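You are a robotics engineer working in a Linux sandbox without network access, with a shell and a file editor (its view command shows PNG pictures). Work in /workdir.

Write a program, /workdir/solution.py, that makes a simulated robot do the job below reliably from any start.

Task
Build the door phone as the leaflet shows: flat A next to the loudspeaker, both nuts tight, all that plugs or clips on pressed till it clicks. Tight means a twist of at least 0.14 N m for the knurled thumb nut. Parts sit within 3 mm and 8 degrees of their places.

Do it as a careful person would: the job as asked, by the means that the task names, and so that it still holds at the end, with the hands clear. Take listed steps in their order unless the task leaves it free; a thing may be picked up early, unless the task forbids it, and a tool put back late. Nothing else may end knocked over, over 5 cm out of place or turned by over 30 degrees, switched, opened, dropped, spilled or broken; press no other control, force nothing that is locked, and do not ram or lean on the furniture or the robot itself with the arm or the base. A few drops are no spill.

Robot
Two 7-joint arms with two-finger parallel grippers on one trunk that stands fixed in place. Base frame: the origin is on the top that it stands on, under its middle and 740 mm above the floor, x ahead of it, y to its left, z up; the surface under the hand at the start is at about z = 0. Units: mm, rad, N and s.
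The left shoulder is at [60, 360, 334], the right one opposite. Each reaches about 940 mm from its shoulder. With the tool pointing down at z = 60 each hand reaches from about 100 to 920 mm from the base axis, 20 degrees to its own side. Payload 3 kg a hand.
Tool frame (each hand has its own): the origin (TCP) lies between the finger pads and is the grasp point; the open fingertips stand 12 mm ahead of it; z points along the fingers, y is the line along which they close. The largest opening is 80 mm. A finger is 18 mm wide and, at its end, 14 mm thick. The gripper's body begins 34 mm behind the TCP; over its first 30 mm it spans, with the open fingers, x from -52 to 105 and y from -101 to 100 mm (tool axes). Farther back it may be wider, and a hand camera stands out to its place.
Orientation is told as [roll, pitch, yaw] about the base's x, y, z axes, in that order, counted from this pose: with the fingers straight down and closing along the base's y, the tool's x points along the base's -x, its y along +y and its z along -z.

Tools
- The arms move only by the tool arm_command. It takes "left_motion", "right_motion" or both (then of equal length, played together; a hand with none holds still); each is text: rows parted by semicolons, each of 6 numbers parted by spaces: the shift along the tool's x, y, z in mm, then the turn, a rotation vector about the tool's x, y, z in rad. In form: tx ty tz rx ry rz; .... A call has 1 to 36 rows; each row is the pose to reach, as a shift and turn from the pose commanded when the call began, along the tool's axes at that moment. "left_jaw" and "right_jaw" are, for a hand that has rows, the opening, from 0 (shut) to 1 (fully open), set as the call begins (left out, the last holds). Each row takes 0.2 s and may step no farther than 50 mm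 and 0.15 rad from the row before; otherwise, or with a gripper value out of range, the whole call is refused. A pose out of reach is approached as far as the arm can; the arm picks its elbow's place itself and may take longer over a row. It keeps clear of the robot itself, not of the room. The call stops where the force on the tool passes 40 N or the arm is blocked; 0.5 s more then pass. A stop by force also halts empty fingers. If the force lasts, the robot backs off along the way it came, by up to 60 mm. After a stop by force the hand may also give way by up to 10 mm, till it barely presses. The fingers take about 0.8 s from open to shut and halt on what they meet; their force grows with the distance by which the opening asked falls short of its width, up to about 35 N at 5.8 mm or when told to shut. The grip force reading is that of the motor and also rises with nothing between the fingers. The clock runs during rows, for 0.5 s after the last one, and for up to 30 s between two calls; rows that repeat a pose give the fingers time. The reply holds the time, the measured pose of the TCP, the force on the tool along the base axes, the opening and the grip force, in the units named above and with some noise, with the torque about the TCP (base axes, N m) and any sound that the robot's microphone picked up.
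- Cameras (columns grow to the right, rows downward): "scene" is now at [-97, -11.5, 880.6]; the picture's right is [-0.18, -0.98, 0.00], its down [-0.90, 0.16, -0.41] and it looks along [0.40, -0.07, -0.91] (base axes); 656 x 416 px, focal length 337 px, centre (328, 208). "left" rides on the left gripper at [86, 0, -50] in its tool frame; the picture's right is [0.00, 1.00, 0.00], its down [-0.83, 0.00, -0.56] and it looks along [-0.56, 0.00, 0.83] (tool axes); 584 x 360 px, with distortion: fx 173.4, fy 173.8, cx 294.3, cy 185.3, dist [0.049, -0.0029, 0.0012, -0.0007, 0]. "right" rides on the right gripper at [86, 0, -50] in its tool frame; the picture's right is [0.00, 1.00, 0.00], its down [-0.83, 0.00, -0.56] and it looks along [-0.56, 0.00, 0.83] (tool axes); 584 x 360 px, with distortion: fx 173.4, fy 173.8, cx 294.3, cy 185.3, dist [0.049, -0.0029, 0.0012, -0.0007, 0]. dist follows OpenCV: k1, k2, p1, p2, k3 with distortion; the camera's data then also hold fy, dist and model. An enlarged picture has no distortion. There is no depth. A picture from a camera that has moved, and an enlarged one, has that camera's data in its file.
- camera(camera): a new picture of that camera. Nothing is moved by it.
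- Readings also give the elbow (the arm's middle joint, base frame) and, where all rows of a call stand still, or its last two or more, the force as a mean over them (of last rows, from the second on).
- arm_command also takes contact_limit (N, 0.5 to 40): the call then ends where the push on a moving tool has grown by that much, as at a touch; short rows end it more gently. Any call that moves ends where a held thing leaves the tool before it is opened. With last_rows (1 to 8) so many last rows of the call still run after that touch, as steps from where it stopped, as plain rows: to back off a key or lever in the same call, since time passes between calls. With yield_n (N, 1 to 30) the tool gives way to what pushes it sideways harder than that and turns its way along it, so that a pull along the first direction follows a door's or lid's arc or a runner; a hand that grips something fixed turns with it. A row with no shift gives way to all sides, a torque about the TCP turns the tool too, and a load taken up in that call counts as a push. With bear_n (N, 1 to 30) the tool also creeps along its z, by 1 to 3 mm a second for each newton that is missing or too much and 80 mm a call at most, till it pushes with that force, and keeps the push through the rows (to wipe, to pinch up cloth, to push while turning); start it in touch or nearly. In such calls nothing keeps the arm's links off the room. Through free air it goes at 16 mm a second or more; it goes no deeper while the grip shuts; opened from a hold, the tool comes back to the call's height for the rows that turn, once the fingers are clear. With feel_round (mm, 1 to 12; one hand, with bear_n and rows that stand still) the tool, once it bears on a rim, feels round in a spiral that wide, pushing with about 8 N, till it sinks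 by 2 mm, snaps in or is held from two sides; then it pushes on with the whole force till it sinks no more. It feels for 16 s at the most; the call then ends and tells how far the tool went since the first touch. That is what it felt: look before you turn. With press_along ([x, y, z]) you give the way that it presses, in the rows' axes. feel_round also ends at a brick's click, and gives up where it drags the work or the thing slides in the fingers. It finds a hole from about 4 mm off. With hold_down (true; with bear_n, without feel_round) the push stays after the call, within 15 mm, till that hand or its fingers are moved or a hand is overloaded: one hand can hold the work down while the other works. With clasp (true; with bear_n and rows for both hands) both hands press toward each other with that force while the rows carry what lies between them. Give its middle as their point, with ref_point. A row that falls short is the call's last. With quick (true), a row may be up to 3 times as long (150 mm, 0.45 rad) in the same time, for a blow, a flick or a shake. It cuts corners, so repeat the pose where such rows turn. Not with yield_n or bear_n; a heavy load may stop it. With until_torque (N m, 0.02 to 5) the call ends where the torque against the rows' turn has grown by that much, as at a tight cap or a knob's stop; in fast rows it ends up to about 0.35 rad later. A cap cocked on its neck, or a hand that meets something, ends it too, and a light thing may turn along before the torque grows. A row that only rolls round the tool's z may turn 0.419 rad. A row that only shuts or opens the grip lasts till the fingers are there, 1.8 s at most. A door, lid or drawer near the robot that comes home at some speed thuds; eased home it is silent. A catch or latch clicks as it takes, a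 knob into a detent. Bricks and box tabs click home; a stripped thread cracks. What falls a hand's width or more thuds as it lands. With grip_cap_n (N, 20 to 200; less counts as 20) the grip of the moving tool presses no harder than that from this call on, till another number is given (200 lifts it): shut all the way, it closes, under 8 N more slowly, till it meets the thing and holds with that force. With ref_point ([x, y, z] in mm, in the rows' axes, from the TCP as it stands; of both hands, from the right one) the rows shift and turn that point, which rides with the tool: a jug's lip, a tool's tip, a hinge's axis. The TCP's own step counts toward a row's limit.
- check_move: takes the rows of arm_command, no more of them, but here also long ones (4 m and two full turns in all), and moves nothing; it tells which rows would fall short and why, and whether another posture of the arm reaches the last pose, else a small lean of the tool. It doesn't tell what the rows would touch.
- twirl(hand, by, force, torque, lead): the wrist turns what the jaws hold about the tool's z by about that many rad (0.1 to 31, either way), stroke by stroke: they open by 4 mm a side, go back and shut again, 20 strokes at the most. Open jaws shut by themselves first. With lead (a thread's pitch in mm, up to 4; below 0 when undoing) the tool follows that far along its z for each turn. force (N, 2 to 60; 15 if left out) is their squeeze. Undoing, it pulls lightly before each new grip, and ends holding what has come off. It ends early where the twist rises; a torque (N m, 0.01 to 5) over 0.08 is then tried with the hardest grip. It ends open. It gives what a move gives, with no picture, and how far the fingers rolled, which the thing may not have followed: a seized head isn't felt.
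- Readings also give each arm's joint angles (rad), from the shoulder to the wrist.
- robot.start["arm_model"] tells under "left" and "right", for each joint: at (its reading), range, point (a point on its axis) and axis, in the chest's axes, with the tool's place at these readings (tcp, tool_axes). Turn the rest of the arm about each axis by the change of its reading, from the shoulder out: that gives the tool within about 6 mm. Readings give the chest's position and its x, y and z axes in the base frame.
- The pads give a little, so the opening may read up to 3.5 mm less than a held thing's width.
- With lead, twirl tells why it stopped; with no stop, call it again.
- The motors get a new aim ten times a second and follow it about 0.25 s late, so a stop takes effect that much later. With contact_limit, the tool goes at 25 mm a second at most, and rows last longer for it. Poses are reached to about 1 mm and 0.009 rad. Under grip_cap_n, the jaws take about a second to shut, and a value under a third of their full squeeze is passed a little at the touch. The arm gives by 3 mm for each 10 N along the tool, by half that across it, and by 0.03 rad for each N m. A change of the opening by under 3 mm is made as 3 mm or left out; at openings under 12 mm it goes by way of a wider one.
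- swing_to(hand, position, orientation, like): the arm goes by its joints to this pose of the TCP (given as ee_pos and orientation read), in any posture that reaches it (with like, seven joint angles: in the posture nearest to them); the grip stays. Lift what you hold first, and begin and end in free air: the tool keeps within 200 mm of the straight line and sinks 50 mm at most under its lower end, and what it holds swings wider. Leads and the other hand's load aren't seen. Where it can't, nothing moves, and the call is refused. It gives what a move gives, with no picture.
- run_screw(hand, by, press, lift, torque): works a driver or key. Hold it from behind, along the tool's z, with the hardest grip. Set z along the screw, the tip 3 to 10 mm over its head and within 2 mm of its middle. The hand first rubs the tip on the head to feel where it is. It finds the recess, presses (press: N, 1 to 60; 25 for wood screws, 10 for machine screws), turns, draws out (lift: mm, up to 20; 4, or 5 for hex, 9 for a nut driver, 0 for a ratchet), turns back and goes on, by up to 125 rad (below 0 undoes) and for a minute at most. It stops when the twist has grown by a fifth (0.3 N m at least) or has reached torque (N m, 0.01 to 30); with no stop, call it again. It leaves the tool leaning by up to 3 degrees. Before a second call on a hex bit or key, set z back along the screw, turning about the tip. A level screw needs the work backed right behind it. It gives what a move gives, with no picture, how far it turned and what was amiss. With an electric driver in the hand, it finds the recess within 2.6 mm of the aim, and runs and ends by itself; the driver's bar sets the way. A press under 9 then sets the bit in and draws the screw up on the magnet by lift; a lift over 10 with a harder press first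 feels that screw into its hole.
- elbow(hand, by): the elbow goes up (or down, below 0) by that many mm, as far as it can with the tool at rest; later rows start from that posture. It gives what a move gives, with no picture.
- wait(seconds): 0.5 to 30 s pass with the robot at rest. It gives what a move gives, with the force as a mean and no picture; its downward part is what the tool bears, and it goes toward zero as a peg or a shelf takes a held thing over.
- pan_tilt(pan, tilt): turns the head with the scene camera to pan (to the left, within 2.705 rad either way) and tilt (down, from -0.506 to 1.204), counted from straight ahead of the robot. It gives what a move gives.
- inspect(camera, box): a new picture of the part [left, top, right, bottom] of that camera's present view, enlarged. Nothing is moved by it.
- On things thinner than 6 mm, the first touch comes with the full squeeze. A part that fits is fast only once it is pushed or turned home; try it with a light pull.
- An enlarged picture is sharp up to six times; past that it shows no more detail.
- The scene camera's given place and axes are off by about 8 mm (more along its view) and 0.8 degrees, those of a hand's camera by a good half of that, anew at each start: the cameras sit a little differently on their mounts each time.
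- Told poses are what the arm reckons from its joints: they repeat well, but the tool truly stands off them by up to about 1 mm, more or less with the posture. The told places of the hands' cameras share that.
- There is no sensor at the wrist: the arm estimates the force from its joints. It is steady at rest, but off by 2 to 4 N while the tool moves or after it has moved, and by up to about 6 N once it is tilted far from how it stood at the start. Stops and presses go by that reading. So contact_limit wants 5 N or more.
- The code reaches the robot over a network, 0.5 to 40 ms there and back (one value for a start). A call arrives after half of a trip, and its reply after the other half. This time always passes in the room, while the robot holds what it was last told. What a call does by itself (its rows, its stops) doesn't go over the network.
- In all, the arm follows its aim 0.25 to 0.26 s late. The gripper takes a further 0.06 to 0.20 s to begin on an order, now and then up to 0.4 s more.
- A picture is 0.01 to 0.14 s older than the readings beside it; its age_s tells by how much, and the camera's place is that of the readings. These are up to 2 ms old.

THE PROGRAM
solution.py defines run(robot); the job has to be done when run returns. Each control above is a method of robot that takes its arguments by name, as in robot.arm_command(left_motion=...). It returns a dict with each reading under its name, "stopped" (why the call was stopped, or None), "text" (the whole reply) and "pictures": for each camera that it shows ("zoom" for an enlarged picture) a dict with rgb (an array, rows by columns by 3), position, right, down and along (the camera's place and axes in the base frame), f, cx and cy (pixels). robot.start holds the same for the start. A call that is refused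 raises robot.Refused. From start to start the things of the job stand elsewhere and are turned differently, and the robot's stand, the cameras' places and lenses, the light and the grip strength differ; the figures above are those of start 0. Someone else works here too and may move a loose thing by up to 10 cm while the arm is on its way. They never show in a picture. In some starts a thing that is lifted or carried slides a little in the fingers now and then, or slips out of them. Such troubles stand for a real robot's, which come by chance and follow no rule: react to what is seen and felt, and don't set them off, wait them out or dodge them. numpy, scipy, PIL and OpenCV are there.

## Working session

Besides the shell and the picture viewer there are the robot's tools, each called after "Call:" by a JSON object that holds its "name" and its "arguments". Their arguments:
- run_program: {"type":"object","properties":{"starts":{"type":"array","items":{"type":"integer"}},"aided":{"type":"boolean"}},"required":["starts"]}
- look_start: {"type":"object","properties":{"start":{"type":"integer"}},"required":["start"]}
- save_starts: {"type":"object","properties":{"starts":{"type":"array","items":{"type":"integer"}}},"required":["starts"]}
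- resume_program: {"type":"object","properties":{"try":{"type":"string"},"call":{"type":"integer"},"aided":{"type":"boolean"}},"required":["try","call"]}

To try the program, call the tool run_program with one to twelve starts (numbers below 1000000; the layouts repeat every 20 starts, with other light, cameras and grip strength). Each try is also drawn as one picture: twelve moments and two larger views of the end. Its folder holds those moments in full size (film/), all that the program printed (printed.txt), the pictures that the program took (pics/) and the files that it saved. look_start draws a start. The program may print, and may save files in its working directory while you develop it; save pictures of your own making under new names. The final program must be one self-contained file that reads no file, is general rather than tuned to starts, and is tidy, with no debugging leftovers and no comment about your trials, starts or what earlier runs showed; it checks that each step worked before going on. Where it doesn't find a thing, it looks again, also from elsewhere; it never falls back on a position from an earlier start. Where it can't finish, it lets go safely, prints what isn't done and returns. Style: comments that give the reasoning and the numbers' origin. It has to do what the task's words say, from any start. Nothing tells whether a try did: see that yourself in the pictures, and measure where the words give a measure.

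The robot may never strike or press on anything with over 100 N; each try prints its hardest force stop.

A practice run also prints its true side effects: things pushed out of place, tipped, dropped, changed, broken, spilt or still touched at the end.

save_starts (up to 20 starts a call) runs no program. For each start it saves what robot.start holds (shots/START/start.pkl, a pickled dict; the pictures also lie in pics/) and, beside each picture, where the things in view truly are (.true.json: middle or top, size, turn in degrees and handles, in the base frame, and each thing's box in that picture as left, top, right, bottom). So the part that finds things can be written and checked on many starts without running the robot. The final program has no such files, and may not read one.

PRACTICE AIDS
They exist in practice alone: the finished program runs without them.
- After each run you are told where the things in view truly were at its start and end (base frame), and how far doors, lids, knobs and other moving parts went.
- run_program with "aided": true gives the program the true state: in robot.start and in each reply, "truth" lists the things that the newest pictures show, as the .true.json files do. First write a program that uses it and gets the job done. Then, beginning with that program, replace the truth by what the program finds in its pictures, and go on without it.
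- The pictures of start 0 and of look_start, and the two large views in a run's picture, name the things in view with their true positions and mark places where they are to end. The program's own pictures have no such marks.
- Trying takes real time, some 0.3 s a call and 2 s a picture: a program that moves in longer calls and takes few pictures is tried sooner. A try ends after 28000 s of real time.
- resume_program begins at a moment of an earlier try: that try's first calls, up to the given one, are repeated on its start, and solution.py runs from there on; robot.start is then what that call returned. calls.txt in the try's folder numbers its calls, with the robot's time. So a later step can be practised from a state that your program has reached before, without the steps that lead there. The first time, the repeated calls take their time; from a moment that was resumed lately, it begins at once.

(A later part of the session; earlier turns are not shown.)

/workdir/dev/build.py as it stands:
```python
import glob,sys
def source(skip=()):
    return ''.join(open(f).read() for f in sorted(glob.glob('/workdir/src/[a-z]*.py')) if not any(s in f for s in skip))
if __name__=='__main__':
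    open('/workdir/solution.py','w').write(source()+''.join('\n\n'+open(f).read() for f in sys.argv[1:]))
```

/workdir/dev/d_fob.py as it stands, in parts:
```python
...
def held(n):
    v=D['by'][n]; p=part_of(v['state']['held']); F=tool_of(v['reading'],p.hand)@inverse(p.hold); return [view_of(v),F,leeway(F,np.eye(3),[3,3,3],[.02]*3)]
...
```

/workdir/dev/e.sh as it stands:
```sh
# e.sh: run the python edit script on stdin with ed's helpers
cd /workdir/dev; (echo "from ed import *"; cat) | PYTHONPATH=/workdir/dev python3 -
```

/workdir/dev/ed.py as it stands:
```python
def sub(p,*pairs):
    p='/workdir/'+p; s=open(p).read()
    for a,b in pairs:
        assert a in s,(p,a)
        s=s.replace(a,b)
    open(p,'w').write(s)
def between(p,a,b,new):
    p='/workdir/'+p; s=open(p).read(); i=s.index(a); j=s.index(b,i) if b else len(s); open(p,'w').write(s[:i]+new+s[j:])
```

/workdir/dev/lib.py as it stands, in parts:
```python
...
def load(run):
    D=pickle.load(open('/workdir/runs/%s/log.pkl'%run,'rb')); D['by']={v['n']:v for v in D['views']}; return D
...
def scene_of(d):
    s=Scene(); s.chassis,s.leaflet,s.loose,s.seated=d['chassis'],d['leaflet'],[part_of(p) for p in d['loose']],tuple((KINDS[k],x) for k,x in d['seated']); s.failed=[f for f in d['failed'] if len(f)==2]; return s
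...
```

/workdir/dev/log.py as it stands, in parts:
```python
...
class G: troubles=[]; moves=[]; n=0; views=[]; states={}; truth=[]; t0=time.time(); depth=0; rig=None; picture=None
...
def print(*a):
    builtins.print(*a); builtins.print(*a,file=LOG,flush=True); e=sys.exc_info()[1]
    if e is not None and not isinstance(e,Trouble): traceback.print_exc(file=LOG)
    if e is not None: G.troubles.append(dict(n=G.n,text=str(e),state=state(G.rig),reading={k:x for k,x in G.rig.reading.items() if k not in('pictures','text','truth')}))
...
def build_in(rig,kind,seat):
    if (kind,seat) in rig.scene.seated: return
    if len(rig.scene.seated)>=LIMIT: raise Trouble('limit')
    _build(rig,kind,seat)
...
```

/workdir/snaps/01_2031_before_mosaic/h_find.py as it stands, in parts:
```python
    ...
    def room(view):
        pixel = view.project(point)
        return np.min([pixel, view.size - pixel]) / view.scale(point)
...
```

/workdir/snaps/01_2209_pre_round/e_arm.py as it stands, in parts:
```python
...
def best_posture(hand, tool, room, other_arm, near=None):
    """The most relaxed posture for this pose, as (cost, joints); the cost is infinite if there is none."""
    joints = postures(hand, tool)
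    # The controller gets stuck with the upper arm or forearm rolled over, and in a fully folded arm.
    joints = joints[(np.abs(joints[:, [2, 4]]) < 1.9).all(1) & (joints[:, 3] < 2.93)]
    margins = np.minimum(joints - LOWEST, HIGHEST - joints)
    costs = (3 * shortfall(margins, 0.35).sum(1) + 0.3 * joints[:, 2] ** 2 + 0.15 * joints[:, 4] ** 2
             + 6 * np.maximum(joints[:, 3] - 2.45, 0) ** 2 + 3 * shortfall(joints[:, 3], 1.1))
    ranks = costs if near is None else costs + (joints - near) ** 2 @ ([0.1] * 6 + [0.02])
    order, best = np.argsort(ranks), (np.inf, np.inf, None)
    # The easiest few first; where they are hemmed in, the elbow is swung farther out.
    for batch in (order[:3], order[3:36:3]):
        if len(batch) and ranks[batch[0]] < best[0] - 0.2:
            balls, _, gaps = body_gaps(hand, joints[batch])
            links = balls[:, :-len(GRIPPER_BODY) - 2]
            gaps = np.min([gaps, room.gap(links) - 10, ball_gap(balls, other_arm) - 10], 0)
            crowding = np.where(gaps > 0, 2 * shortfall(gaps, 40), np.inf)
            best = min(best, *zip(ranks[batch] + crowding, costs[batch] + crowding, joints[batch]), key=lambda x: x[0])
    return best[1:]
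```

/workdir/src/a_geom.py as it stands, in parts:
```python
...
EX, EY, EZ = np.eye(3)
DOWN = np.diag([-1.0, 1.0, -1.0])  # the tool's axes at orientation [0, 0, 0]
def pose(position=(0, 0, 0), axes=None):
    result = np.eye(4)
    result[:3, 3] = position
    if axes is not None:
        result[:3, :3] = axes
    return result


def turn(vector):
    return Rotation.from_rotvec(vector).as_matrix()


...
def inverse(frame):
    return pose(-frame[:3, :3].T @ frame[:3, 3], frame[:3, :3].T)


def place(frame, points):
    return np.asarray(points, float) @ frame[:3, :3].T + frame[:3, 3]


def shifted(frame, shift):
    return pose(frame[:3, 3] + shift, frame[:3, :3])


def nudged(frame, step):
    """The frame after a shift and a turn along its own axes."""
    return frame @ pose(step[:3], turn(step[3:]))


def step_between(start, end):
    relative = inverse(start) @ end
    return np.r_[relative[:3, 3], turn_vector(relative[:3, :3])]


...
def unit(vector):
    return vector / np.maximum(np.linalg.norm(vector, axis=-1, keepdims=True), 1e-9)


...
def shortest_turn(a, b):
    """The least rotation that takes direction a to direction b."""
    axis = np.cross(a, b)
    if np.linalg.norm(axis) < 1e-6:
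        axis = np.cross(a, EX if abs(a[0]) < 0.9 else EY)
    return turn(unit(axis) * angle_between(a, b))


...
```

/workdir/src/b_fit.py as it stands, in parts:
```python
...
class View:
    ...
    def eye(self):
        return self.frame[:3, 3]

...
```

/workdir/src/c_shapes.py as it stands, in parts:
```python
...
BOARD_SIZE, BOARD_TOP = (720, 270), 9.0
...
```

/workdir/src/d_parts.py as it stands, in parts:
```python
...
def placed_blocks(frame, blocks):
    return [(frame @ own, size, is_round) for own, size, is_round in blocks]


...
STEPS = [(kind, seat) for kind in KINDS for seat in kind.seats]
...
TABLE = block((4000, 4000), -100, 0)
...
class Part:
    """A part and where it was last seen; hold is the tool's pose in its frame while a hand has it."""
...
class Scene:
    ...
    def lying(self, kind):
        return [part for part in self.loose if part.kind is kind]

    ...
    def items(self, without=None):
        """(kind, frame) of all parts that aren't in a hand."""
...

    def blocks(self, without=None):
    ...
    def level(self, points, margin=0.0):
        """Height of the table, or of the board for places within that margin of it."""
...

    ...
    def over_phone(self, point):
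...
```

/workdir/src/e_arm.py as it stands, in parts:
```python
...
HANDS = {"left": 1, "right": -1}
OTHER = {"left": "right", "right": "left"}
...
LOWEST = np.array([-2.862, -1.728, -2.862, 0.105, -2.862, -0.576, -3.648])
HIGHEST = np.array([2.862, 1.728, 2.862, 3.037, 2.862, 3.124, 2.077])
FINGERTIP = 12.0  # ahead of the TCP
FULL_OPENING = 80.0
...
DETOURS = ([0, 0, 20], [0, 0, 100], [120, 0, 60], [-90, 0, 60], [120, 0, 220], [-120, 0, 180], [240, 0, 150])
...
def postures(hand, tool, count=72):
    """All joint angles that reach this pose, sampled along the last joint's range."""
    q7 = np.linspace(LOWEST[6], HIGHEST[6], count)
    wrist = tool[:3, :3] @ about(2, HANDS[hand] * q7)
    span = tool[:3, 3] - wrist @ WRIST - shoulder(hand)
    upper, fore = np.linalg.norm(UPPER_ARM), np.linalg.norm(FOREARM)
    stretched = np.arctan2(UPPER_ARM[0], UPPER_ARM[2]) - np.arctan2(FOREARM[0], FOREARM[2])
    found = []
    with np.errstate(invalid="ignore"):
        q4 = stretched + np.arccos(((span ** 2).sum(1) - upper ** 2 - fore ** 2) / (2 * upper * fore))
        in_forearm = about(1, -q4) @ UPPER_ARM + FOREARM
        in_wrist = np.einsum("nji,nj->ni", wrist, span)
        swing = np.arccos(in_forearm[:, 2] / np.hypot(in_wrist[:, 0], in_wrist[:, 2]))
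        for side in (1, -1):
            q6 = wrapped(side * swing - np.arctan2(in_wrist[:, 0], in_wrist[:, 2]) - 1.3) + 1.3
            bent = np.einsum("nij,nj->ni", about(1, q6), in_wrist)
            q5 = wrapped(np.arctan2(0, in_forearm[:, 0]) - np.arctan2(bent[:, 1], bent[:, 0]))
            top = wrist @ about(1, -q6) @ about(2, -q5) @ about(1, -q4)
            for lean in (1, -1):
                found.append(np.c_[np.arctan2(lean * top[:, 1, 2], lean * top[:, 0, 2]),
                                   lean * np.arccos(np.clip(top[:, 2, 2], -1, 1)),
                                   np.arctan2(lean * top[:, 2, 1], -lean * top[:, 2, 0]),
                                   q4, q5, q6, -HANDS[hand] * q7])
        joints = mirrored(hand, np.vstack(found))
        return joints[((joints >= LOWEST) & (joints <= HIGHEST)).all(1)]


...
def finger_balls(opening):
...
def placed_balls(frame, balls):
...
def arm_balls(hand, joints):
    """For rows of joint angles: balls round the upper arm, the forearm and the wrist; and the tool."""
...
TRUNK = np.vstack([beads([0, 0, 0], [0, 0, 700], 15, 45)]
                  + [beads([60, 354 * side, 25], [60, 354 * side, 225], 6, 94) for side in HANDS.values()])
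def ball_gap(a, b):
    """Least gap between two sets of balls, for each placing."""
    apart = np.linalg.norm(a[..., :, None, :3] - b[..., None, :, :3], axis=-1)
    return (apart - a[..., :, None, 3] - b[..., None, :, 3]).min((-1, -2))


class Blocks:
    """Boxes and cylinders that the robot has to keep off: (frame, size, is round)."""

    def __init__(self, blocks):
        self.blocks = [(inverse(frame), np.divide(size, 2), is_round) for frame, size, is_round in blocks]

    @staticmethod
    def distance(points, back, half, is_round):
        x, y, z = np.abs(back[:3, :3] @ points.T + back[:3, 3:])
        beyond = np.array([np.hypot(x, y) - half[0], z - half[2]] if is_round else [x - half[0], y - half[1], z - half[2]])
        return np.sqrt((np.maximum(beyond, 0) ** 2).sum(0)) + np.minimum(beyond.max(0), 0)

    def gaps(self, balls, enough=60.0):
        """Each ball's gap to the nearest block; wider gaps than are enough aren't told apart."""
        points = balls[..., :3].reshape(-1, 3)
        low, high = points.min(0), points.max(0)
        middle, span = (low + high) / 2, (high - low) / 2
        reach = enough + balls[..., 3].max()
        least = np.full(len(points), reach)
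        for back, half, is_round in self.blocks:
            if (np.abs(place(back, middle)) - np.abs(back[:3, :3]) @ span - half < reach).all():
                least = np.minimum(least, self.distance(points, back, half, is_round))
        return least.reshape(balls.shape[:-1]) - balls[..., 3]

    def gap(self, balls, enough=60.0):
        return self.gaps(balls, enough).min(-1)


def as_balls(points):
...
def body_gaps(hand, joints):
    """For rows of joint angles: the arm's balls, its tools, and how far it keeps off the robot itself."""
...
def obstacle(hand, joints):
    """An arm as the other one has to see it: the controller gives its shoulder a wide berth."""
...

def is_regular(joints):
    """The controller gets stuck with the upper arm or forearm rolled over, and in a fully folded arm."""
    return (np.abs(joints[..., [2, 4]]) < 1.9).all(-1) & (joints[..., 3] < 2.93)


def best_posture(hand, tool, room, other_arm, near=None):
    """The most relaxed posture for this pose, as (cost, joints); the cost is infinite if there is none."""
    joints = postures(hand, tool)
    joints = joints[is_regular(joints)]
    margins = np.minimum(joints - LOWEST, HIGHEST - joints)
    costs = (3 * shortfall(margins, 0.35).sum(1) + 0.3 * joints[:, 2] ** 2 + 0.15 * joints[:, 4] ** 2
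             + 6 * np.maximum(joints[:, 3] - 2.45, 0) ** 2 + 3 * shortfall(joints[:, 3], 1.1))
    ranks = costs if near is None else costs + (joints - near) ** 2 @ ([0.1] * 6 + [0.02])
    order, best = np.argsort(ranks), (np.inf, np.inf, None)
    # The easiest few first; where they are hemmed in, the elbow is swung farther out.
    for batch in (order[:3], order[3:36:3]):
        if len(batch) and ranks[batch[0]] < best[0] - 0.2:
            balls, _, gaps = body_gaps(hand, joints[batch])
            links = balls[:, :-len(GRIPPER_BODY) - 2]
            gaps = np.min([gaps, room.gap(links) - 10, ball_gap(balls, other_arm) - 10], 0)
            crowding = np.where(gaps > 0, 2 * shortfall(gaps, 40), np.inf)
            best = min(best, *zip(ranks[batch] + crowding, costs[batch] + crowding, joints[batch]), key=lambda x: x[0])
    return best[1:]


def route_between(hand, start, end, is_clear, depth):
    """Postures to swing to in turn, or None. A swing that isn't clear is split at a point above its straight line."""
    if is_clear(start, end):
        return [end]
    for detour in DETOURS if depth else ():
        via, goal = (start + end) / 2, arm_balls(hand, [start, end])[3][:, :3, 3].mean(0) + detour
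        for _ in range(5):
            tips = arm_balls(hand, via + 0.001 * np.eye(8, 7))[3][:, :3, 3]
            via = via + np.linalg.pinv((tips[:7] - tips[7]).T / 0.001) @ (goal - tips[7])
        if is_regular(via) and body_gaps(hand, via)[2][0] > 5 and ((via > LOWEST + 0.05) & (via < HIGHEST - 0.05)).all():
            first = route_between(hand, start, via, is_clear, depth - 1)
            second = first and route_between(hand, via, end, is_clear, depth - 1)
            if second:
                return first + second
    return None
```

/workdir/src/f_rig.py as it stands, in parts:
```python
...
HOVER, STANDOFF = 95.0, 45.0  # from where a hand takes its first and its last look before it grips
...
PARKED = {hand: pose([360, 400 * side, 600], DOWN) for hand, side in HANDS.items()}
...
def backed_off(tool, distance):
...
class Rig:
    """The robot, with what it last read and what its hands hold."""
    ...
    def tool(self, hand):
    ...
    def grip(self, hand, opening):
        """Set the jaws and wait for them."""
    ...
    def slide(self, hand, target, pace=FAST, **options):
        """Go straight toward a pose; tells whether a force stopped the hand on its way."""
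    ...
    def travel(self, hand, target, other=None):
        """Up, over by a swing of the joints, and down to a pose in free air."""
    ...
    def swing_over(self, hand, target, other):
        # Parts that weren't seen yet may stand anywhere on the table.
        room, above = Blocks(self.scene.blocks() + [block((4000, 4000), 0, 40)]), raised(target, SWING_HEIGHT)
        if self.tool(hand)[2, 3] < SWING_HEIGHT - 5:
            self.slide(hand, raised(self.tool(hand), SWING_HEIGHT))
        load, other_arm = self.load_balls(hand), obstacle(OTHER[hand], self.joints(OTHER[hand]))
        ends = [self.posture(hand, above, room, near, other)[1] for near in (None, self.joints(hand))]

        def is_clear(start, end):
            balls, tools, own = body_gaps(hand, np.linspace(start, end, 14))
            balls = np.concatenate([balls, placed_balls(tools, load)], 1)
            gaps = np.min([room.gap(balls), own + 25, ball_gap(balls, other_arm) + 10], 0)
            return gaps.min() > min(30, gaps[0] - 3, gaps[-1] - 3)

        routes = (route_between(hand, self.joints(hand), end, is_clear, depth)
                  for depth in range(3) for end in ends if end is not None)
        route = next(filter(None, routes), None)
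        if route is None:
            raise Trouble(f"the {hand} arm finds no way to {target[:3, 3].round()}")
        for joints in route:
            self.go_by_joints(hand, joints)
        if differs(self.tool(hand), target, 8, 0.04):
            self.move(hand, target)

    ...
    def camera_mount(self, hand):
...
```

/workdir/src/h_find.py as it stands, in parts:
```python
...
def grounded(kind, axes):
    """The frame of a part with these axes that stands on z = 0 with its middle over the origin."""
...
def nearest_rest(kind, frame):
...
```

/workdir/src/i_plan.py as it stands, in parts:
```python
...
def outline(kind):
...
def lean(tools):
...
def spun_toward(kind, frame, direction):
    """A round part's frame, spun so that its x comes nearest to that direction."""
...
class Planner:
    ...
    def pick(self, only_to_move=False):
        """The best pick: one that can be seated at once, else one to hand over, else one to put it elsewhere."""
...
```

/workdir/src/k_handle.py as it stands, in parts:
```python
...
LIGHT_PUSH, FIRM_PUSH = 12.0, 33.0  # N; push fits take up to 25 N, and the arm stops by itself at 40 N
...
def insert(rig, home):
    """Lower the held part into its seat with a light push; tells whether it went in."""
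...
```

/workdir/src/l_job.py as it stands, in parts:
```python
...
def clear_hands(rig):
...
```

```bash
cd /workdir && bash dev/snap.sh before_routes >/dev/null; bash dev/e.sh <<'EOF'
s=open('/workdir/src/e_arm.py').read()
i=s.index('def route_between(')
s=s[:i]+'''class Passage:
    """Finds the postures that an arm has to swing to in turn, to get from one to another with what it carries."""

    def __init__(self, hand, start, end, load, room, other_arm):
        self.hand, self.load, self.room, self.other_arm = hand, load, room, other_arm
        self.ends = np.array([start, end])
        self.end_gaps = self.gaps(self.ends)

    def gaps(self, joints):
        """Room to things, to the robot itself and to the other arm. The controller watches the last two as well."""
        balls, tools, own = body_gaps(self.hand, joints)
        balls = np.concatenate([balls, placed_balls(tools, self.load)], 1)
        return np.c_[self.room.gap(balls), own + 25, ball_gap(balls, self.other_arm) + 10]

    def is_clear(self, one, other):
        joints = np.linspace(one, other, 3 + int(np.abs(other - one).max() / 0.17))
        # 30 mm are wanted. Near an end that has less, the room only has to grow, by 20 mm for each rad.
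        away = np.linalg.norm(joints[:, None] - self.ends, axis=2, keepdims=True)
        return (self.gaps(joints) > np.minimum(30, (self.end_gaps - 3 + 20 * away).min(1))).all()

    def tips(self, joints):
        return arm_balls(self.hand, joints)[3][:, :3, 3]

    def arched(self, start, end, depth):
        """A swing that isn't clear is split at a point above its straight line, so many times over at most."""
        if self.is_clear(start, end):
            return [end]
        for detour in DETOURS if depth else ():
            via, goal = (start + end) / 2, self.tips([start, end]).mean(0) + detour
            for _ in range(5):
                tips = self.tips(via + 0.001 * np.eye(8, 7))
                via = via + np.linalg.pinv((tips[:7] - tips[7]).T / 0.001) @ (goal - tips[7])
            if ((via > EASY_LOWEST) & (via < EASY_HIGHEST)).all() and self.is_clear(via, via):
                first = self.arched(start, via, depth - 1)
                second = first and self.arched(via, end, depth - 1)
                if second:
                    return first + second
        return None

    def roundabout(self):
        """For an arm that is hemmed in: from both ends, trees of short swings grow toward random postures."""
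        trees, random = [[[end]] for end in self.ends], np.random.default_rng()
        for goal in np.clip(random.normal(self.ends.mean(0), 1.0, (1200, 7)), EASY_LOWEST, EASY_HIGHEST):
            branches = [min(tree, key=lambda branch: np.linalg.norm(branch[-1] - goal)) for tree in trees]
            for k, branch in enumerate(branches):
                bud = branch[-1] + 0.6 * unit(goal - branch[-1])
                # Only the space over the table is known to be free.
                if (np.abs(self.tips(bud) - [330, 0, 400]) < [330, 650, 350]).all() and self.is_clear(branch[-1], bud):
                    branches[k] = branch + [bud]
                    trees[k].append(branches[k])
            if self.is_clear(branches[0][-1], branches[1][-1]):
                return self.shortened(branches[0] + branches[1][::-1])
        return None

    def shortened(self, route):
        farthest = next((k for k in range(len(route) - 1, 1, -1) if self.is_clear(route[0], route[k])), 1)
        return route[1:2] if len(route) == 2 else [route[farthest]] + self.shortened(route[farthest:])[:len(route) - 1 - farthest]

    def route(self, effort):
        return self.arched(*self.ends, effort) if effort < 3 else self.roundabout()
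'''
open('/workdir/src/e_arm.py','w').write(s)
sub('src/e_arm.py',('''    def shortened(self, route):
        farthest = next((k for k in range(len(route) - 1, 1, -1) if self.is_clear(route[0], route[k])), 1)
        return route[1:2] if len(route) == 2 else [route[farthest]] + self.shortened(route[farthest:])[:len(route) - 1 - farthest]
''','''    def shortened(self, route):
        """The route after its first posture, without the stops that can be passed by."""
        if len(route) == 1:
            return []
        farthest = next((k for k in range(len(route) - 1, 1, -1) if self.is_clear(route[0], route[k])), 1)
        return [route[farthest]] + self.shortened(route[farthest:])
'''),
('''FINGERTIP = 12.0''','''# The controller gets stuck with the upper arm or forearm rolled over, and in a fully folded arm.
EASY_LOWEST = np.maximum(LOWEST, [-9, -9, -1.9, -9, -1.9, -9, -9])
EASY_HIGHEST = np.minimum(HIGHEST, [9, 9, 1.9, 2.93, 1.9, 9, 9])
FINGERTIP = 12.0'''),
('''def is_regular(joints):
    """The controller gets stuck with the upper arm or forearm rolled over, and in a fully folded arm."""
    return (np.abs(joints[..., [2, 4]]) < 1.9).all(-1) & (joints[..., 3] < 2.93)


''',''),
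('''    joints = joints[is_regular(joints)]
''',''),
('''        return joints[((joints >= LOWEST) & (joints <= HIGHEST)).all(1)]''','''        return joints[((joints >= EASY_LOWEST) & (joints <= EASY_HIGHEST)).all(1)]'''),
('''(via > EASY_LOWEST) & (via < EASY_HIGHEST)''','''(via > EASY_LOWEST + 0.05) & (via < EASY_HIGHEST - 0.05)'''),
('''(1200, 7)), EASY_LOWEST, EASY_HIGHEST)''','''(1200, 7)), EASY_LOWEST + 0.1, EASY_HIGHEST - 0.1)'''))
between('src/f_rig.py','        def is_clear(start, end):','        if route is None:','''        passages = [Passage(hand, self.joints(hand), end, load, room, other_arm) for end in ends if end is not None]
        route = next(filter(None, (passage.route(effort) for effort in range(4) for passage in passages)), None)
''')
EOF
cat dev/ed.py; grep -n "is_regular\|route_between" -r src; sed -n '/def travel/,/def camera_mount/p' src/f_rig.py
```

```text
def sub(p,*pairs):
    p='/workdir/'+p; s=open(p).read()
    for a,b in pairs:
        assert a in s,(p,a)
        s=s.replace(a,b)
    open(p,'w').write(s)
def between(p,a,b,new):
    p='/workdir/'+p; s=open(p).read(); i=s.index(a); j=s.index(b,i) if b else len(s); open(p,'w').write(s[:i]+new+s[j:])
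    def travel(self, hand, target, other=None):
        """Up, over by a swing of the joints, and down to a pose in free air."""
        if other is None:
            self.park(OTHER[hand])
        self.swing_over(hand, target, other)

    def swing_over(self, hand, target, other):
        # Parts that weren't seen yet may stand anywhere on the table.
        room, above = Blocks(self.scene.blocks() + [block((4000, 4000), 0, 40)]), raised(target, SWING_HEIGHT)
        if self.tool(hand)[2, 3] < SWING_HEIGHT - 5:
            self.slide(hand, raised(self.tool(hand), SWING_HEIGHT))
        load, other_arm = self.load_balls(hand), obstacle(OTHER[hand], self.joints(OTHER[hand]))
        ends = [self.posture(hand, above, room, near, other)[1] for near in (None, self.joints(hand))]

        passages = [Passage(hand, self.joints(hand), end, load, room, other_arm) for end in ends if end is not None]
        route = next(filter(None, (passage.route(effort) for effort in range(4) for passage in passages)), None)
        if route is None:
            raise Trouble(f"the {hand} arm finds no way to {target[:3, 3].round()}")
        for joints in route:
            self.go_by_joints(hand, joints)
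        if differs(self.tool(hand), target, 8, 0.04):
            self.move(hand, target)

    def park(self, hand):
        if np.linalg.norm(self.tool(hand)[:3, 3] - PARKED[hand][:3, 3]) > 10:
            self.swing_over(hand, PARKED[hand], self.joints(OTHER[hand]))

    def camera_mount(self, hand):
```

```bash
cd /workdir && cat > dev/fake.py <<'EOF'
# kinematic stand-in for the robot: fake.py SEED0 SEED1 P_MOVE P_DROP [v]
import lib as L
from lib import *
import copy,os,types
RUNS={0:'032_start0',1:'032_start1',2:'032_start2',3:'040_start103',4:'037_start44',5:'038_start45',6:'040_start106',7:'040_start107',8:'040_start108',9:'040_start109',10:'040_start110',11:'037_start51',12:'037_start52',13:'037_start53',14:'038_start54',15:'038_start55',16:'038_start56',17:'038_start57',18:'038_start58',19:'038_start59'}
if not os.path.exists('layouts.pkl'):
    out={}
    for k,r in RUNS.items():
        D=load(r); n=min(D['states']); v=[v for v in D['views'] if v['n']<=n][-1]
        out[k]=dict(state=D['states'][n],reading=v['reading'],told=D['told'])
    pickle.dump(out,open('layouts.pkl','wb'))
LAY=pickle.load(open('layouts.pkl','rb'))
V=False
def say(*a):
    W.trace.append('%4d '%W.calls+' '.join(str(x) for x in a))
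    if V: print(W.trace[-1],flush=True)
class Ref(Exception): pass
def fk(h,q): return arm_balls(h,q)[3]
class World:
    Refused=Ref
    def __init__(s,lay,rng):
        s.rng=rng; s.sc=scene_of(lay['state']); s.q={h:np.array(lay['reading'][h+'_joint angles']) for h in HANDS}; s.open={h:80. for h in HANDS}
        s.held={}; s.calls=0; s.trace=[]; s.knocks=[]; s.expect=None; s.drop=None; s.push=None; s.shoving=False; s.swings=0
    def read(s,stopped=None,text=''):
        r=dict(stopped=stopped,text=text,time_s=0)
        for h in HANDS:
            T=fk(h,s.q[h])[0]; r[h+'_ee_pos']=T[:3,3].tolist(); r[h+'_orientation']=Rotation.from_matrix(T[:3,:3]@DOWN).as_euler('xyz').tolist()
            r[h+'_joint angles']=s.q[h].tolist(); r[h+'_gripper_width']=s.open[h]; r[h+'_wrist_force']=[0,0,0]
        return r
    def balls(s,h,q):
        b,T,own=body_gaps(h,q); B=[b,placed_balls(T,finger_balls(s.open[h]))]
        if h in s.held: p,hold=s.held[h]; B.append(placed_balls(T@inverse(hold),outline(p.kind)+[0,0,0,-1.5]))
        return np.concatenate(B,1),b,T,own
    def maybe_drop(s,h):
        if s.drop is not None and h in s.held and len(s.held)==1:
            s.drop-=1
            if s.drop<0:
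                s.drop=None; p,_=s.held.pop(h); s.open[h]=0; T=fk(h,s.q[h])[0]
                s.scatter(p,T[:3,3],0.7*min(T[2,3],250)); say('DROP',p.kind.name,T[:3,3].round(),'->',p.middle.round()); return True
    def fits(s,p,F):
        o=placed_balls(F,outline(p.kind)); lv=s.sc.level(o[:,:3])
        return (Blocks(s.sc.blocks(without=p)).gap(o+[0,0,1,0])>0.3 and np.hypot(o[:,0]-60,np.abs(o[:,1])-360).min()>76 and np.hypot(o[:,0],o[:,1]).min()>55
                and -95<o[:,0].min() and o[:,0].max()<690 and np.abs(o[:,1]).max()<600 and not s.sc.over_phone(o[:,:3].mean(0)))
    def scatter(s,p,at,sd):
        for k in range(999):
            up=p.kind.rests[s.rng.integers(len(p.kind.rests))]; xy=np.r_[at[:2]+s.rng.normal(0,sd*.7+k/5,2),0]
            F=shifted(grounded(p.kind,turn(EZ*s.rng.uniform(0,6.3))@shortest_turn(up,EZ)),xy+[0,0,s.sc.level(xy)])
            if s.fits(p,F): break
        p.frame=F; s.sc.loose.append(p)
    def disturb(s,p):
        a=s.rng.uniform(0,6.3); d=np.array([np.cos(a),np.sin(a),0]); F0=p.frame; low=place(F0,p.kind.shape.corners)[:,2].min(); best=F0; m0=p.middle
        for t in np.arange(2,s.rng.uniform(30,100),2):
            F=shifted(F0,t*d)
            # off the board's edge it drops to the table once it is clear
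            o=place(F,p.kind.shape.corners)
            if low>5 and not s.sc.level(o).any(): F=shifted(F,-low*EZ)
            if not s.fits(p,shifted(F,8*EZ*(t<30))): break
            if s.fits(p,F) and (s.sc.level(place(F,p.kind.shape.middle))>0)==(place(F,p.kind.shape.corners)[:,2].min()>5): best=F
        p.frame=best; say('MOVED',p.kind.name,m0.round(),'->',p.middle.round())
    def swing_to(s,hand,position,orientation,like):
        s.calls+=1; h=hand; path=np.linspace(s.q[h],like,20); B,b,T,own=s.balls(h,path); oa=ball_gap(b,obstacle(OTHER[h],s.q[OTHER[h]]))
        P=T[:,:3,3]; off=np.linalg.norm(P-np.linspace(P[0],P[-1],20),axis=1).max()
        if own.min()<20 or oa.min()<30 or off>200 or P[:,2].min()<min(P[0,2],P[-1,2])-50: raise Ref('no way there')
        s.swings+=1
        if s.push is not None: s.disturb(s.push); s.push=None
        if s.drop==0: s.q[h]=path[s.rng.integers(20)]
        if s.maybe_drop(h): return s.read('left the tool')
        g=Blocks(s.sc.blocks()).gap(B).min()
        if g<5: s.knocks.append(('swing',round(g))); say('KNOCK swing',g)
        s.q[h]=np.array(like); return s.read()
    def ik(s,h,T):
        q=s.q[h].copy()
        for _ in range(6):
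            F=fk(h,q+1e-4*np.eye(8,7)); w=np.r_[1,1,1,200,200,200]; e=step_between(F[7],T)*w
            if np.abs(e).max()<.05: break
            R=inverse(F[7])@F[:7]; J=np.c_[R[:,:3,3],R[:,2,1],R[:,0,2],R[:,1,0]].T/1e-4*w[:,None]
            q=np.clip(q+J.T@np.linalg.solve(J@J.T+np.eye(6),e),LOWEST,HIGHEST)
        if np.abs(e).max()<.5 and np.abs(q-s.q[h]).max()<.7 and body_gaps(h,q)[2][0]>-4: return q
        Q=postures(h,T,144); Q=Q[np.abs(Q-s.q[h]).max(1)<.6]
        if len(Q): Q=Q[body_gaps(h,Q)[2]>-4]
        return Q[np.linalg.norm(Q-s.q[h],axis=1).argmin()] if len(Q) else None
    def arm_command(s,contact_limit=None,**a):
        s.calls+=1; h='left' if 'left_motion' in a else 'right'; base=fk(h,s.q[h])[0]
        if h+'_jaw' in a:
            want=80*a[h+'_jaw']
            if want==0 and s.expect: p,w,hold=s.expect; s.expect=None; s.open[h]=w-1.2; s.held[h]=p,hold(base); s.sc.loose=[x for x in s.sc.loose if x is not p]
            else:
                s.open[h]=want
                if h in s.held and want>0:
                    p,hold=s.held.pop(h)
                    if not s.held:
                        p.frame=base@inverse(hold); s.sc.loose.append(p); s.released=p
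        rows=np.array([[float(x) for x in r.split()] for r in a[h+'_motion'].split(';')])
        if not rows.any(): return s.read()
        assert len(rows)<=36
        g0=None
        for k,row in enumerate(rows):
            before=fk(h,s.q[h])[0]; q=s.ik(h,nudged(base,row))
            if q is None: say('short',h,before[:3,3].round(),s.q[h].round(2)); return s.read()
            B,b,T,own=s.balls(h,np.array([s.q[h],q]))
            if len(s.held)<2 and ball_gap(b[1],obstacle(OTHER[h],s.q[OTHER[h]]))<min(-25,ball_gap(b[0],obstacle(OTHER[h],s.q[OTHER[h]]))): say('short: other arm'); return s.read()
            if s.shoving and contact_limit==LIGHT_PUSH:
                for p in s.sc.loose:
                    own_b=Blocks(placed_blocks(p.frame,p.kind.blocks)); G=own_b.gaps(B[1]); j=G.argmin()
                    if G[j]<0.2:
                        step=T[1,:3,3]-before[:3,3]; c=B[1,j]-np.r_[step,0]
                        n=-unit(np.array([(own_b.gaps((c+np.r_[e,0])[None])-own_b.gaps((c-np.r_[e,0])[None]))[0] for e in (.3*EX,.3*EY,0*EZ)]))
                        n=unit(n+.5*unit(step)); F=p.frame
                        for _ in range(40):
                            F=shifted(F,.3*n)
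                            if Blocks(placed_blocks(F,p.kind.blocks)).gap(B[1])>.2: break
                        if not s.fits(p,shifted(F,2*EZ)): return s.read('touch')
                        p.frame=F
            gaps=Blocks(s.sc.blocks()).gap(B)
            if gaps[1]<-.6 and gaps[1]<gaps[0]-.01:
                if contact_limit is None: s.knocks.append(('rows',round(gaps[1],1))); say('KNOCK rows',gaps,T[1,:3,3].round())
                else: say('touch',gaps.round(1),T[1,:3,3].round())
                return s.read('touch')
            s.q[h]=q
        if s.maybe_drop(h): return s.read('left the tool')
        return s.read()
class FV:
    def __init__(s,rig,camera,point,half): s.frame=rig.tool(camera)@rig.camera_mount(camera); s.eye=s.frame[:3,3]; s.screens=[]; s.point=point; s.half=half
    def explain(s,*a): pass
Rig.view=lambda rig,c,p,h:FV(rig,c,p,h)
def noisy(F,sd=.3): return shifted(F,W.rng.normal(0,sd,3)*[1,1,.5])
def true_of(part,within):
    c=[p for p in W.sc.loose if p.kind is part.kind and np.linalg.norm((p.middle-part.middle)[:2])<within]
    return min(c,key=lambda p:np.linalg.norm(p.middle-part.middle)) if c else None
def f_look_at(rig,hand,part,afresh):
    t=true_of(part,20)
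    if t is None: return False
    part.frame,part.score=spun_toward(part.kind,noisy(t.frame),part.frame[:3,0]),.7; return True
def f_search(scene,views,wanted,centre,reach,known,mistaken=(),least=0,anywhere=False):
    out=[]; wanted=list(wanted)
    for p in W.sc.loose:
        if p.kind in wanted and (np.abs(p.middle-centre)[:2]<np.array(reach)//36*36+18).all() and not any(k.kind is p.kind and np.linalg.norm(k.middle-p.middle)<12 for k in known):
            wanted.remove(p.kind); out.append(Part(p.kind,noisy(p.frame,1),.6))
    return out
def f_survey_view(rig,hand,offset):
    middle=place(rig.scene.chassis,[-190*HANDS[hand],40,-BOARD_TOP])+[*offset,0]; axes=turn(EY*0.35)@DOWN
    rig.travel(hand,pose(middle+[0,45*HANDS[hand],400]-axes@rig.camera_mount(hand)[:3,3],axes)); return None
def f_measure_hold(rig,view):
    p=rig.held; T=rig.tool(p.hand); t,hold=W.held[p.hand]
    p.frame=shifted(T@inverse(hold),T[:3,:3]@(W.rng.normal(0,.3,3)*[1,.3,1])); p.hold=inverse(p.frame)@T
_close=L.close_on
def f_close(rig,part,pick):
    t=W.held[OTHER[pick.hand]][0] if OTHER[pick.hand] in W.held else true_of(part,3)
    F=part.frame@pick.spin
    if t: W.expect=t,pick.width,lambda T:pose((inverse(F)@T)[:3,3]+W.rng.normal(0,.4,3)@(pick.hold[:3,:3]*[1,0,1]).T,pick.hold[:3,:3])
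    try: _close(rig,part,pick)
    finally: W.expect=None
    say('gripped',pick.hand,'lean %d/%d'%(np.degrees(lean(rig.tool(pick.hand))),np.degrees(lean(pick.hold))),'open +%.1f'%(pick.opening-pick.width))
def f_insert(rig,home):
    h=rig.held.hand; q=W.ik(h,home)
    if q is None: say('no insert'); return False
    W.q[h]=q; rig.reading=W.read(); rig.clicks+=1; W.drop=None; return True
def f_tighten(rig,hand,seat):
    rig.grip(hand,28); rig.slide(hand,backed_off(rig.tool(hand),STANDOFF)); return True
def f_sits(rig,hand,part,seat):
    W.sc.loose.remove(W.released); W.sc.seated+=((part.kind,seat),); return True
_set=L.set_down
def f_set(rig,frame):
    say('set_down',frame[:3,3].round()); _set(rig,frame); p=W.released; k,up=nearest_rest(p.kind,p.frame)
    if up@p.frame[2,:3]<.97: W.sc.loose.remove(p); W.scatter(p,p.middle,15); say('toppled')
    else: p.frame=shifted(p.frame,EZ*(W.sc.level(p.middle)-place(p.frame,p.kind.shape.corners)[:,2].min()))
_room=L.make_room
def f_room(rig,planner):
    m=planner.part.middle; t=true_of(planner.part,20); W.shoving=True; say('make_room',m.round())
    try: _room(rig,planner)
    finally: W.shoving=False; say('  now',t.middle.round() if t else None)
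def traced(name):
    f=getattr(L,name)
    def g(*a,**k): say(name); return f(*a,**k)
    setattr(L,name,g)
for n in ('take','hand_over','seat_part','hunt'): traced(n)
_round=Passage.roundabout
def f_round(self):
    t=time.time(); r=_round(self); say('ROUNDABOUT',r and len(r),'%.1fs'%(time.time()-t)); return r
Passage.roundabout=f_round
L.look_at,L.search,L.survey_view,L.measure_hold,L.close_on,L.insert,L.tighten,L.sits_right,L.set_down,L.make_room=f_look_at,f_search,f_survey_view,f_measure_hold,f_close,f_insert,f_tighten,f_sits,f_set,f_room
L.measure_chassis=lambda rig,view:None
L.best_placings=lambda shape,view,frames,*a:[(1,frames[0])]
L.fit_edges=lambda shape,start,*a:types.SimpleNamespace(frame=start,found=1)
L.print=lambda *a:say('TROUBLE',*a)
def make(lay,rng):
    global W
    W=World(lay,rng); rig=Rig.__new__(Rig); rig.robot,rig.scene,rig.reading,rig.held,rig.clicks=W,scene_of(lay['state']),W.read(),None,0
    rig.scene.failed=[]; rig.told_mounts=lay['told']; rig.corrections=lay['state']['corr']; return W,rig
def cheat(rig,kind,seat):
    for p,_ in W.held.values(): W.sc.loose.append(p) if p not in W.sc.loose else 0
    W.held={}; rig.held=None; W.sc.loose.remove(getattr(W,'target',None) if getattr(W,'target',None) in W.sc.loose else W.sc.lying(kind)[-1]); W.sc.seated+=((kind,seat),)
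    rig.scene.seated=W.sc.seated; rig.scene.loose=[Part(p.kind,p.frame,.7) for p in W.sc.loose]; rig.scene.lost_at=None
    for h in HANDS: W.q[h]=best_posture(h,PARKED[h],Blocks([TABLE]),TRUNK[:1])[1]
    rig.reading=W.read()
def step(rig,kind,seat,tag):
    n0=len(W.trace); c0=W.calls; t0=time.time(); k0=len(W.knocks); say('=====',kind.name); ok=True
    try: L.build_in(rig,kind,seat)
    except Trouble as t: ok=False
    T=W.trace[n0:]; tr=[l for l in T if 'TROUBLE' in l and 'seemed' not in l and 'slipped' not in l]
    if not ok or len(tr)>1 or W.calls-c0>130 or len(W.knocks)>k0:
        print(tag,kind.name,'ok' if ok else 'FAIL','calls',W.calls-c0,'%ds'%(time.time()-t0),W.knocks[k0:][:3],[l[5:] for l in T if 'MOVED' in l or 'DROP' in l],sorted(set(l.split(': ',1)[1][:48] for l in tr))[:4],flush=True)
    return ok
def one(seed,pm,pd,only=None):
    W,rig=make(LAY[seed%20],np.random.default_rng(seed)); t0=time.time(); fails=0
    for k,(kind,seat) in enumerate(STEPS):
        if not W.sc.lying(kind): continue
        W.rng=rng=np.random.default_rng([seed,k]); W.push=W.drop=None
        W.target=(true_of(rig.scene.lying(kind)[-1],20) if rig.scene.lying(kind) else None) or W.sc.lying(kind)[-1]
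        if only is not None and k!=only: cheat(rig,kind,seat); continue
        u=rng.random()
        if u<pm: W.push=W.target
        elif u<pm+pd: W.drop=rng.integers(5)
        if not step(rig,kind,seat,'%d/%d'%(seed,k)): cheat(rig,kind,seat); fails+=1
    if only is None:
        try: L.clear_hands(rig)
        except Trouble as t: print(seed,'clear',t)
    print('seed',seed,'fails',fails,'calls',W.calls,'swings',W.swings,'round',sum('ROUNDABOUT' in l for l in W.trace),'shoves',sum('make_room' in l for l in W.trace),'%ds'%(time.time()-t0),flush=True)
if __name__=='__main__':
    a=sys.argv; V='v' in a[5:]; only=next((int(x) for x in a[5:] if x.isdigit()),None)
    for seed in range(int(a[1]),int(a[2])): one(seed,float(a[3]),float(a[4]),only)
EOF
cd dev && export OPENBLAS_NUM_THREADS=1 && time python3 fake.py 0 1 0 0 v 2>&1 | tail -70 | cut -c1-150
```

```text
 339 take
 344 touch [ 1.4 -1.5] [ 413. -250.   52.]
 346 TROUBLE bell push: the right hand didn't get hold of the bell push
 346 take
 352 touch [ 1.  -1.9] [ 413. -250.   52.]
 354 TROUBLE bell push: the right hand didn't get hold of the bell push
 354 hunt
 359 take
 365 touch [ 1.5 -1.4] [ 413. -250.   53.]
 367 TROUBLE bell push: the left hand didn't get hold of the bell push
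 367 take
 373 touch [ 1.6 -1.3] [ 411. -250.   53.]
 375 TROUBLE bell push: the left hand didn't get hold of the bell push
 375 take
 381 touch [ 1.3 -1.6] [ 420. -250.   27.]
 383 TROUBLE bell push: the left hand didn't get hold of the bell push
 383 take
 386 TROUBLE bell push: the bell push isn't where it seemed to be
 386 hunt
 388 take
 393 touch [-0.4 -3.1] [ 433. -250.   51.]
 395 TROUBLE bell push: the left hand didn't get hold of the bell push
 395 take
 403 gripped right lean 15/90 open +9.0
 405 set_down [347. 140.  15.]
 411 take
 418 gripped right lean 0/90 open +12.0
 420 set_down [377. 110.  15.]
 424 touch [ 2.  -0.8] [390. 110.  23.]
 426 take
 432 touch [ 0.  -1.2] [383. 110.  44.]
 434 TROUBLE bell push: the right hand didn't get hold of the bell push
 434 hunt
 439 take
 444 touch [-0.3 -1.6] [384. 110.  44.]
 446 TROUBLE bell push: the right hand didn't get hold of the bell push
 446 take
 453 gripped right lean 0/90 open +12.0
 455 hand_over
 470 gripped left lean 51/0 open +10.0
 472 seat_part
0/8 bell push ok calls 203 162s [] [] ["the left hand didn't get hold of the bell push", "the right hand didn't get hold of the bell push"]
 479 ===== cover
 479 take
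 486 gripped left lean 5/0 open +9.0
 488 seat_part
 493 ===== thumb nut
 493 take
 500 gripped left lean 0/0 open +12.0
 502 seat_part
 509 ===== thumb nut
 509 take
 515 touch [ 1.7 -1.1] [ 366. -192.   56.]
 517 TROUBLE thumb nut: the left hand didn't get hold of the thumb nut
 517 take
 523 touch [ 1.5 -0.7] [ 366. -192.   53.]
 525 TROUBLE thumb nut: the left hand didn't get hold of the thumb nut
 525 take
 532 gripped left lean 0/0 open +12.0
 534 seat_part
0/11 thumb nut ok calls 32 11s [] [] ["the left hand didn't get hold of the thumb nut"]
 541 ===== lens bezel
 541 take
 549 gripped right lean 14/14 open +12.0
 551 seat_part
 558 ===== rain hood
 558 take
 564 gripped right lean 0/0 open +12.0
 566 seat_part
seed 0 fails 0 calls 575 swings 107 round 1 shoves 0 291s
real	4m52.590s
user	4m50.985s
sys	0m1.552s
```

```bash
cd /workdir/dev && export OPENBLAS_NUM_THREADS=1 && sed -i 's/b,T,own=body_gaps(h,q); B=\[b,/b,T,own=body_gaps(h,q); B=[b[:,:-2],/' fake.py && time python3 -m cProfile -o /tmp/prof fake.py 0 1 0 0 v 2>&1 | grep -v "take$\|seat_part" | tail -50 | cut -c1-150; python3 -c "
import pstats; pstats.Stats('/tmp/prof').sort_stats('cumtime').print_stats(28)" | tail -32 | cut -c1-120
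```

```text
   0 ===== camera module
   7 gripped right lean 0/0 open +12.0
  17 ===== loudspeaker
  24 gripped right lean 9/0 open +12.0
  33 ===== fob reader
  55 gripped right lean 14/14 open +12.0
  69 ===== name plate A
  79 gripped left lean 15/14 open +12.0
  88 ===== name plate B
  95 gripped left lean 30/29 open +9.0
 104 ===== name plate C
 111 gripped left lean 0/0 open +12.0
 120 ===== bell push
 128 gripped right lean 0/90 open +12.0
 130 short right [ 393. -360.   35.] [-2.22 -0.34  2.5   2.78  1.16  0.22  0.48]
 130 hand_over
 131 short right [ 393. -360.   74.] [-1.92 -0.15  2.09  2.89  0.62  0.22  0.89]
 137 gripped left lean 62/0 open +10.0
 139 short right [320.  20. 159.] [ 0.64  0.13  0.06  2.53 -1.75 -0.17 -1.71]
 140 short right [320.  20. 159.] [ 0.64  0.13  0.06  2.53 -1.75 -0.17 -1.71]
 140 TROUBLE bell push: the right hand didn't get to [299. -19. 243.]
 140 ROUNDABOUT 2 0.1s
 151 ===== bell push
 158 gripped left lean 0/90 open +12.0
 160 set_down [407. 110.  15.]
 174 gripped right lean 0/90 open +12.0
 176 hand_over
 184 gripped left lean 74/0 open +10.0
 194 ===== bell push
 202 gripped right lean 44/134 open +12.0
 204 hand_over
 211 gripped left lean 82/0 open +10.0
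 221 ===== cover
 228 gripped left lean 5/0 open +9.0
 235 ===== thumb nut
 242 gripped left lean 0/0 open +12.0
 251 ===== thumb nut
 258 gripped left lean 0/0 open +12.0
 267 ===== lens bezel
 275 gripped right lean 15/14 open +12.0
 284 ===== rain hood
 290 gripped right lean 0/0 open +12.0
seed 0 fails 0 calls 301 swings 53 round 1 shoves 0 69s

   ncalls  tottime  percall  cumtime  percall filename:lineno(function)
    516/1    0.038    0.000   69.729   69.729 {built-in method builtins.exec}
        1    0.000    0.000   69.729   69.729 fake.py:1(<module>)
        1    0.001    0.001   69.159   69.159 fake.py:204(one)
       14    0.000    0.000   69.126    4.938 fake.py:196(step)
       14    0.000    0.000   69.126    4.938 <string>:2645(build_in)
       32    0.000    0.000   65.343    2.042 fake.py:174(g)
       15    0.025    0.002   61.609    4.107 <string>:2290(take)
       30    0.210    0.007   58.746    1.958 <string>:2063(pick)
    27043    0.032    0.000   37.660    0.001 <string>:1078(gap)
    27043    5.211    0.000   37.459    0.001 <string>:1066(gaps)
 3770/284    0.155    0.000   32.418    0.114 <string>:1820(cheapest)
126947/123896    0.208    0.000   30.700    0.000 <string>:1836(lookup)
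     5119    0.138    0.000   29.819    0.006 <string>:1878(crowding)
       30    0.364    0.012   29.476    0.983 <string>:2030(picks)
   158370    0.345    0.000   28.784    0.000 <string>:2079(finish)
     3162    0.021    0.000   18.824    0.006 <string>:2057(onward)
  1941202   18.531    0.000   18.531    0.000 {method 'reduce' of 'numpy.ufunc' objects}
    11579    0.388    0.000   17.544    0.002 <string>:1108(best_posture)
      692    0.003    0.000   16.295    0.024 <string>:2020(handing)
   156012   13.114    0.000   16.199    0.000 <string>:1060(distance)
     8227    0.015    0.000   13.486    0.002 <string>:1330(posture)
     4042    0.008    0.000   10.081    0.002 <string>:1869(reach)
     2516    0.013    0.000    9.516    0.004 <string>:1991(pair_cost)
      125    0.000    0.000    9.475    0.076 <string>:2023(<lambda>)
       38    0.082    0.002    9.471    0.249 <string>:1977(meeting)
     2466    0.008    0.000    9.207    0.004 <string>:1989(<lambda>)
    14326    0.160    0.000    8.615    0.001 <string>:1091(body_gaps)
       18    0.000    0.000    7.504    0.417 <string>:2628(carry_on)


real	1m9.838s
user	1m8.459s
sys	0m1.360s
```

```bash
cd /workdir && bash dev/e.sh <<'EOF'
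between('src/e_arm.py','class Blocks:','    def gap(self, balls','''class Blocks:
    """Boxes and cylinders that the robot has to keep off: (frame, size, is round)."""

    def __init__(self, blocks):
        self.backs = np.array([inverse(frame)[:3] for frame, _, _ in blocks], np.float32)
        self.halves = np.array([size for _, size, _ in blocks], np.float32) / 2
        self.are_round = [is_round for _, _, is_round in blocks]

    def distance(self, k, points):
        """From one block, for points that are given as columns; below 0 inside it."""
        local, half = np.abs(self.backs[k, :, :3] @ points + self.backs[k, :, 3:]), self.halves[k, :, None]
        if self.are_round[k]:
            local[1] = np.sqrt(local[0] ** 2 + local[1] ** 2)
        beyond = (local - half)[int(self.are_round[k]):]
        return np.sqrt((np.maximum(beyond, 0) ** 2).sum(0)) + np.minimum(beyond.max(0), 0)

    def gaps(self, balls, enough=60.0):
        """Each ball's gap to the nearest block; wider gaps than are enough aren't told apart."""
        columns = np.array(balls.reshape(-1, 4).T, np.float32, order="C")
        low, high = columns.min(1), columns.max(1)
        middle, span, reach = np.r_[(low + high)[:3] / 2, 1], (high - low)[:3] / 2, enough + high[3]
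        near = (np.abs(self.backs @ middle) - np.abs(self.backs[..., :3]) @ span - self.halves < reach).all(1)
        least = np.full(columns.shape[1], reach)
        for k in np.flatnonzero(near):
            least = np.minimum(least, self.distance(k, columns[:3]))
        return least.reshape(balls.shape[:-1]) - balls[..., 3]

''')
sub('src/e_arm.py',('''    apart = np.linalg.norm(a[..., :, None, :3] - b[..., None, :, :3], axis=-1)
''','''    apart = np.sqrt(sum((a[..., :, None, k] - b[..., None, :, k]) ** 2 for k in range(3)))
'''))
sub('dev/fake.py',('''        q=s.q[h].copy()
        for _ in range(6):''','''        q=s.q[h].copy()
        Q=postures(h,T,200); Q=Q[np.abs(Q-q).max(1)<.7]
        if len(Q):
            c=((Q-q)**2).sum(1)+.05*Q[:,2]**2+.05*Q[:,4]**2; Q=Q[np.argsort(c)[:40:2]]; Q=Q[body_gaps(h,Q)[2]>-4]
            if len(Q): return Q[0]
        for _ in range(6):'''),('''        if np.abs(e).max()<.5 and np.abs(q-s.q[h]).max()<.7 and body_gaps(h,q)[2][0]>-4: return q
        Q=postures(h,T,144); Q=Q[np.abs(Q-s.q[h]).max(1)<.6]
        if len(Q): Q=Q[body_gaps(h,Q)[2]>-4]
        return Q[np.linalg.norm(Q-s.q[h],axis=1).argmin()] if len(Q) else None''','''        if np.abs(e).max()<.5 and np.abs(q-s.q[h]).max()<.7 and body_gaps(h,q)[2][0]>-4: return q'''))
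EOF
grep -n "\.distance(\|\.blocks\b" src/*.py | grep -v "kind.blocks\|scene.blocks\|def blocks" ; cd dev; export OPENBLAS_NUM_THREADS=1; time python3 -m cProfile -o /tmp/prof fake.py 0 1 0 0 v 2>&1 | grep "short\|TROU\|seed" | tail -50 | cut -c1-150; python3 -c "
import pstats; pstats.Stats('/tmp/prof').sort_stats('tottime').print_stats(12)" | tail -16 | cut -c1-120
```

```text
src/e_arm.py:182:            least = np.minimum(least, self.distance(k, columns[:3]))
 136 short right [ 393. -359.   94.] [-1.28 -0.14  1.42  2.91  0.5   0.29  0.98]
 137 short right [ 393. -359.   94.] [-1.28 -0.14  1.42  2.91  0.5   0.29  0.98]
 137 TROUBLE bell push: the right hand didn't get to [ 393. -359.   69.]
seed 0 fails 0 calls 318 swings 56 round 0 shoves 0 46s

   ncalls  tottime  percall  cumtime  percall filename:lineno(function)
   175990    8.035    0.000    9.675    0.000 <string>:1062(distance)
   157463    5.422    0.000    6.636    0.000 <string>:974(carried)
    10948    2.672    0.000    2.731    0.000 <string>:996(finger_balls)
   780887    2.464    0.000    2.464    0.000 {method 'reduce' of 'numpy.ufunc' objects}
    13765    1.975    0.000    6.211    0.000 <string>:942(postures)
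    29862    1.517    0.000   12.864    0.000 <string>:1070(gaps)
   259478    1.496    0.000    1.661    0.000 <string>:922(about)
   236744    1.295    0.000    1.295    0.000 <string>:1050(<genexpr>)
  1725650    1.183    0.000    1.183    0.000 {built-in method numpy.array}
    59186    0.838    0.000    2.633    0.000 <string>:1048(ball_gap)


real	0m47.578s
user	0m46.614s
sys	0m0.958s
```

```bash
cd /workdir && python3 -c "
import sys; sys.path.insert(0,'dev'); import build; exec(build.source(),{}); print('ok')" && grep -n "class Passage\|self.backs" src/e_arm.py | head -4; ls dev/fake.py dev/layouts.pkl; pgrep -af python | head
```

```text
ok
162:        self.backs = np.array([inverse(frame)[:3] for frame, _, _ in blocks], np.float32)
168:        local, half = np.abs(self.backs[k, :, :3] @ points + self.backs[k, :, 3:]), self.halves[k, :, None]
179:        near = (np.abs(self.backs @ middle) - np.abs(self.backs[..., :3]) @ span - self.halves < reach).all(1)
234:class Passage:
dev/fake.py
dev/layouts.pkl
```

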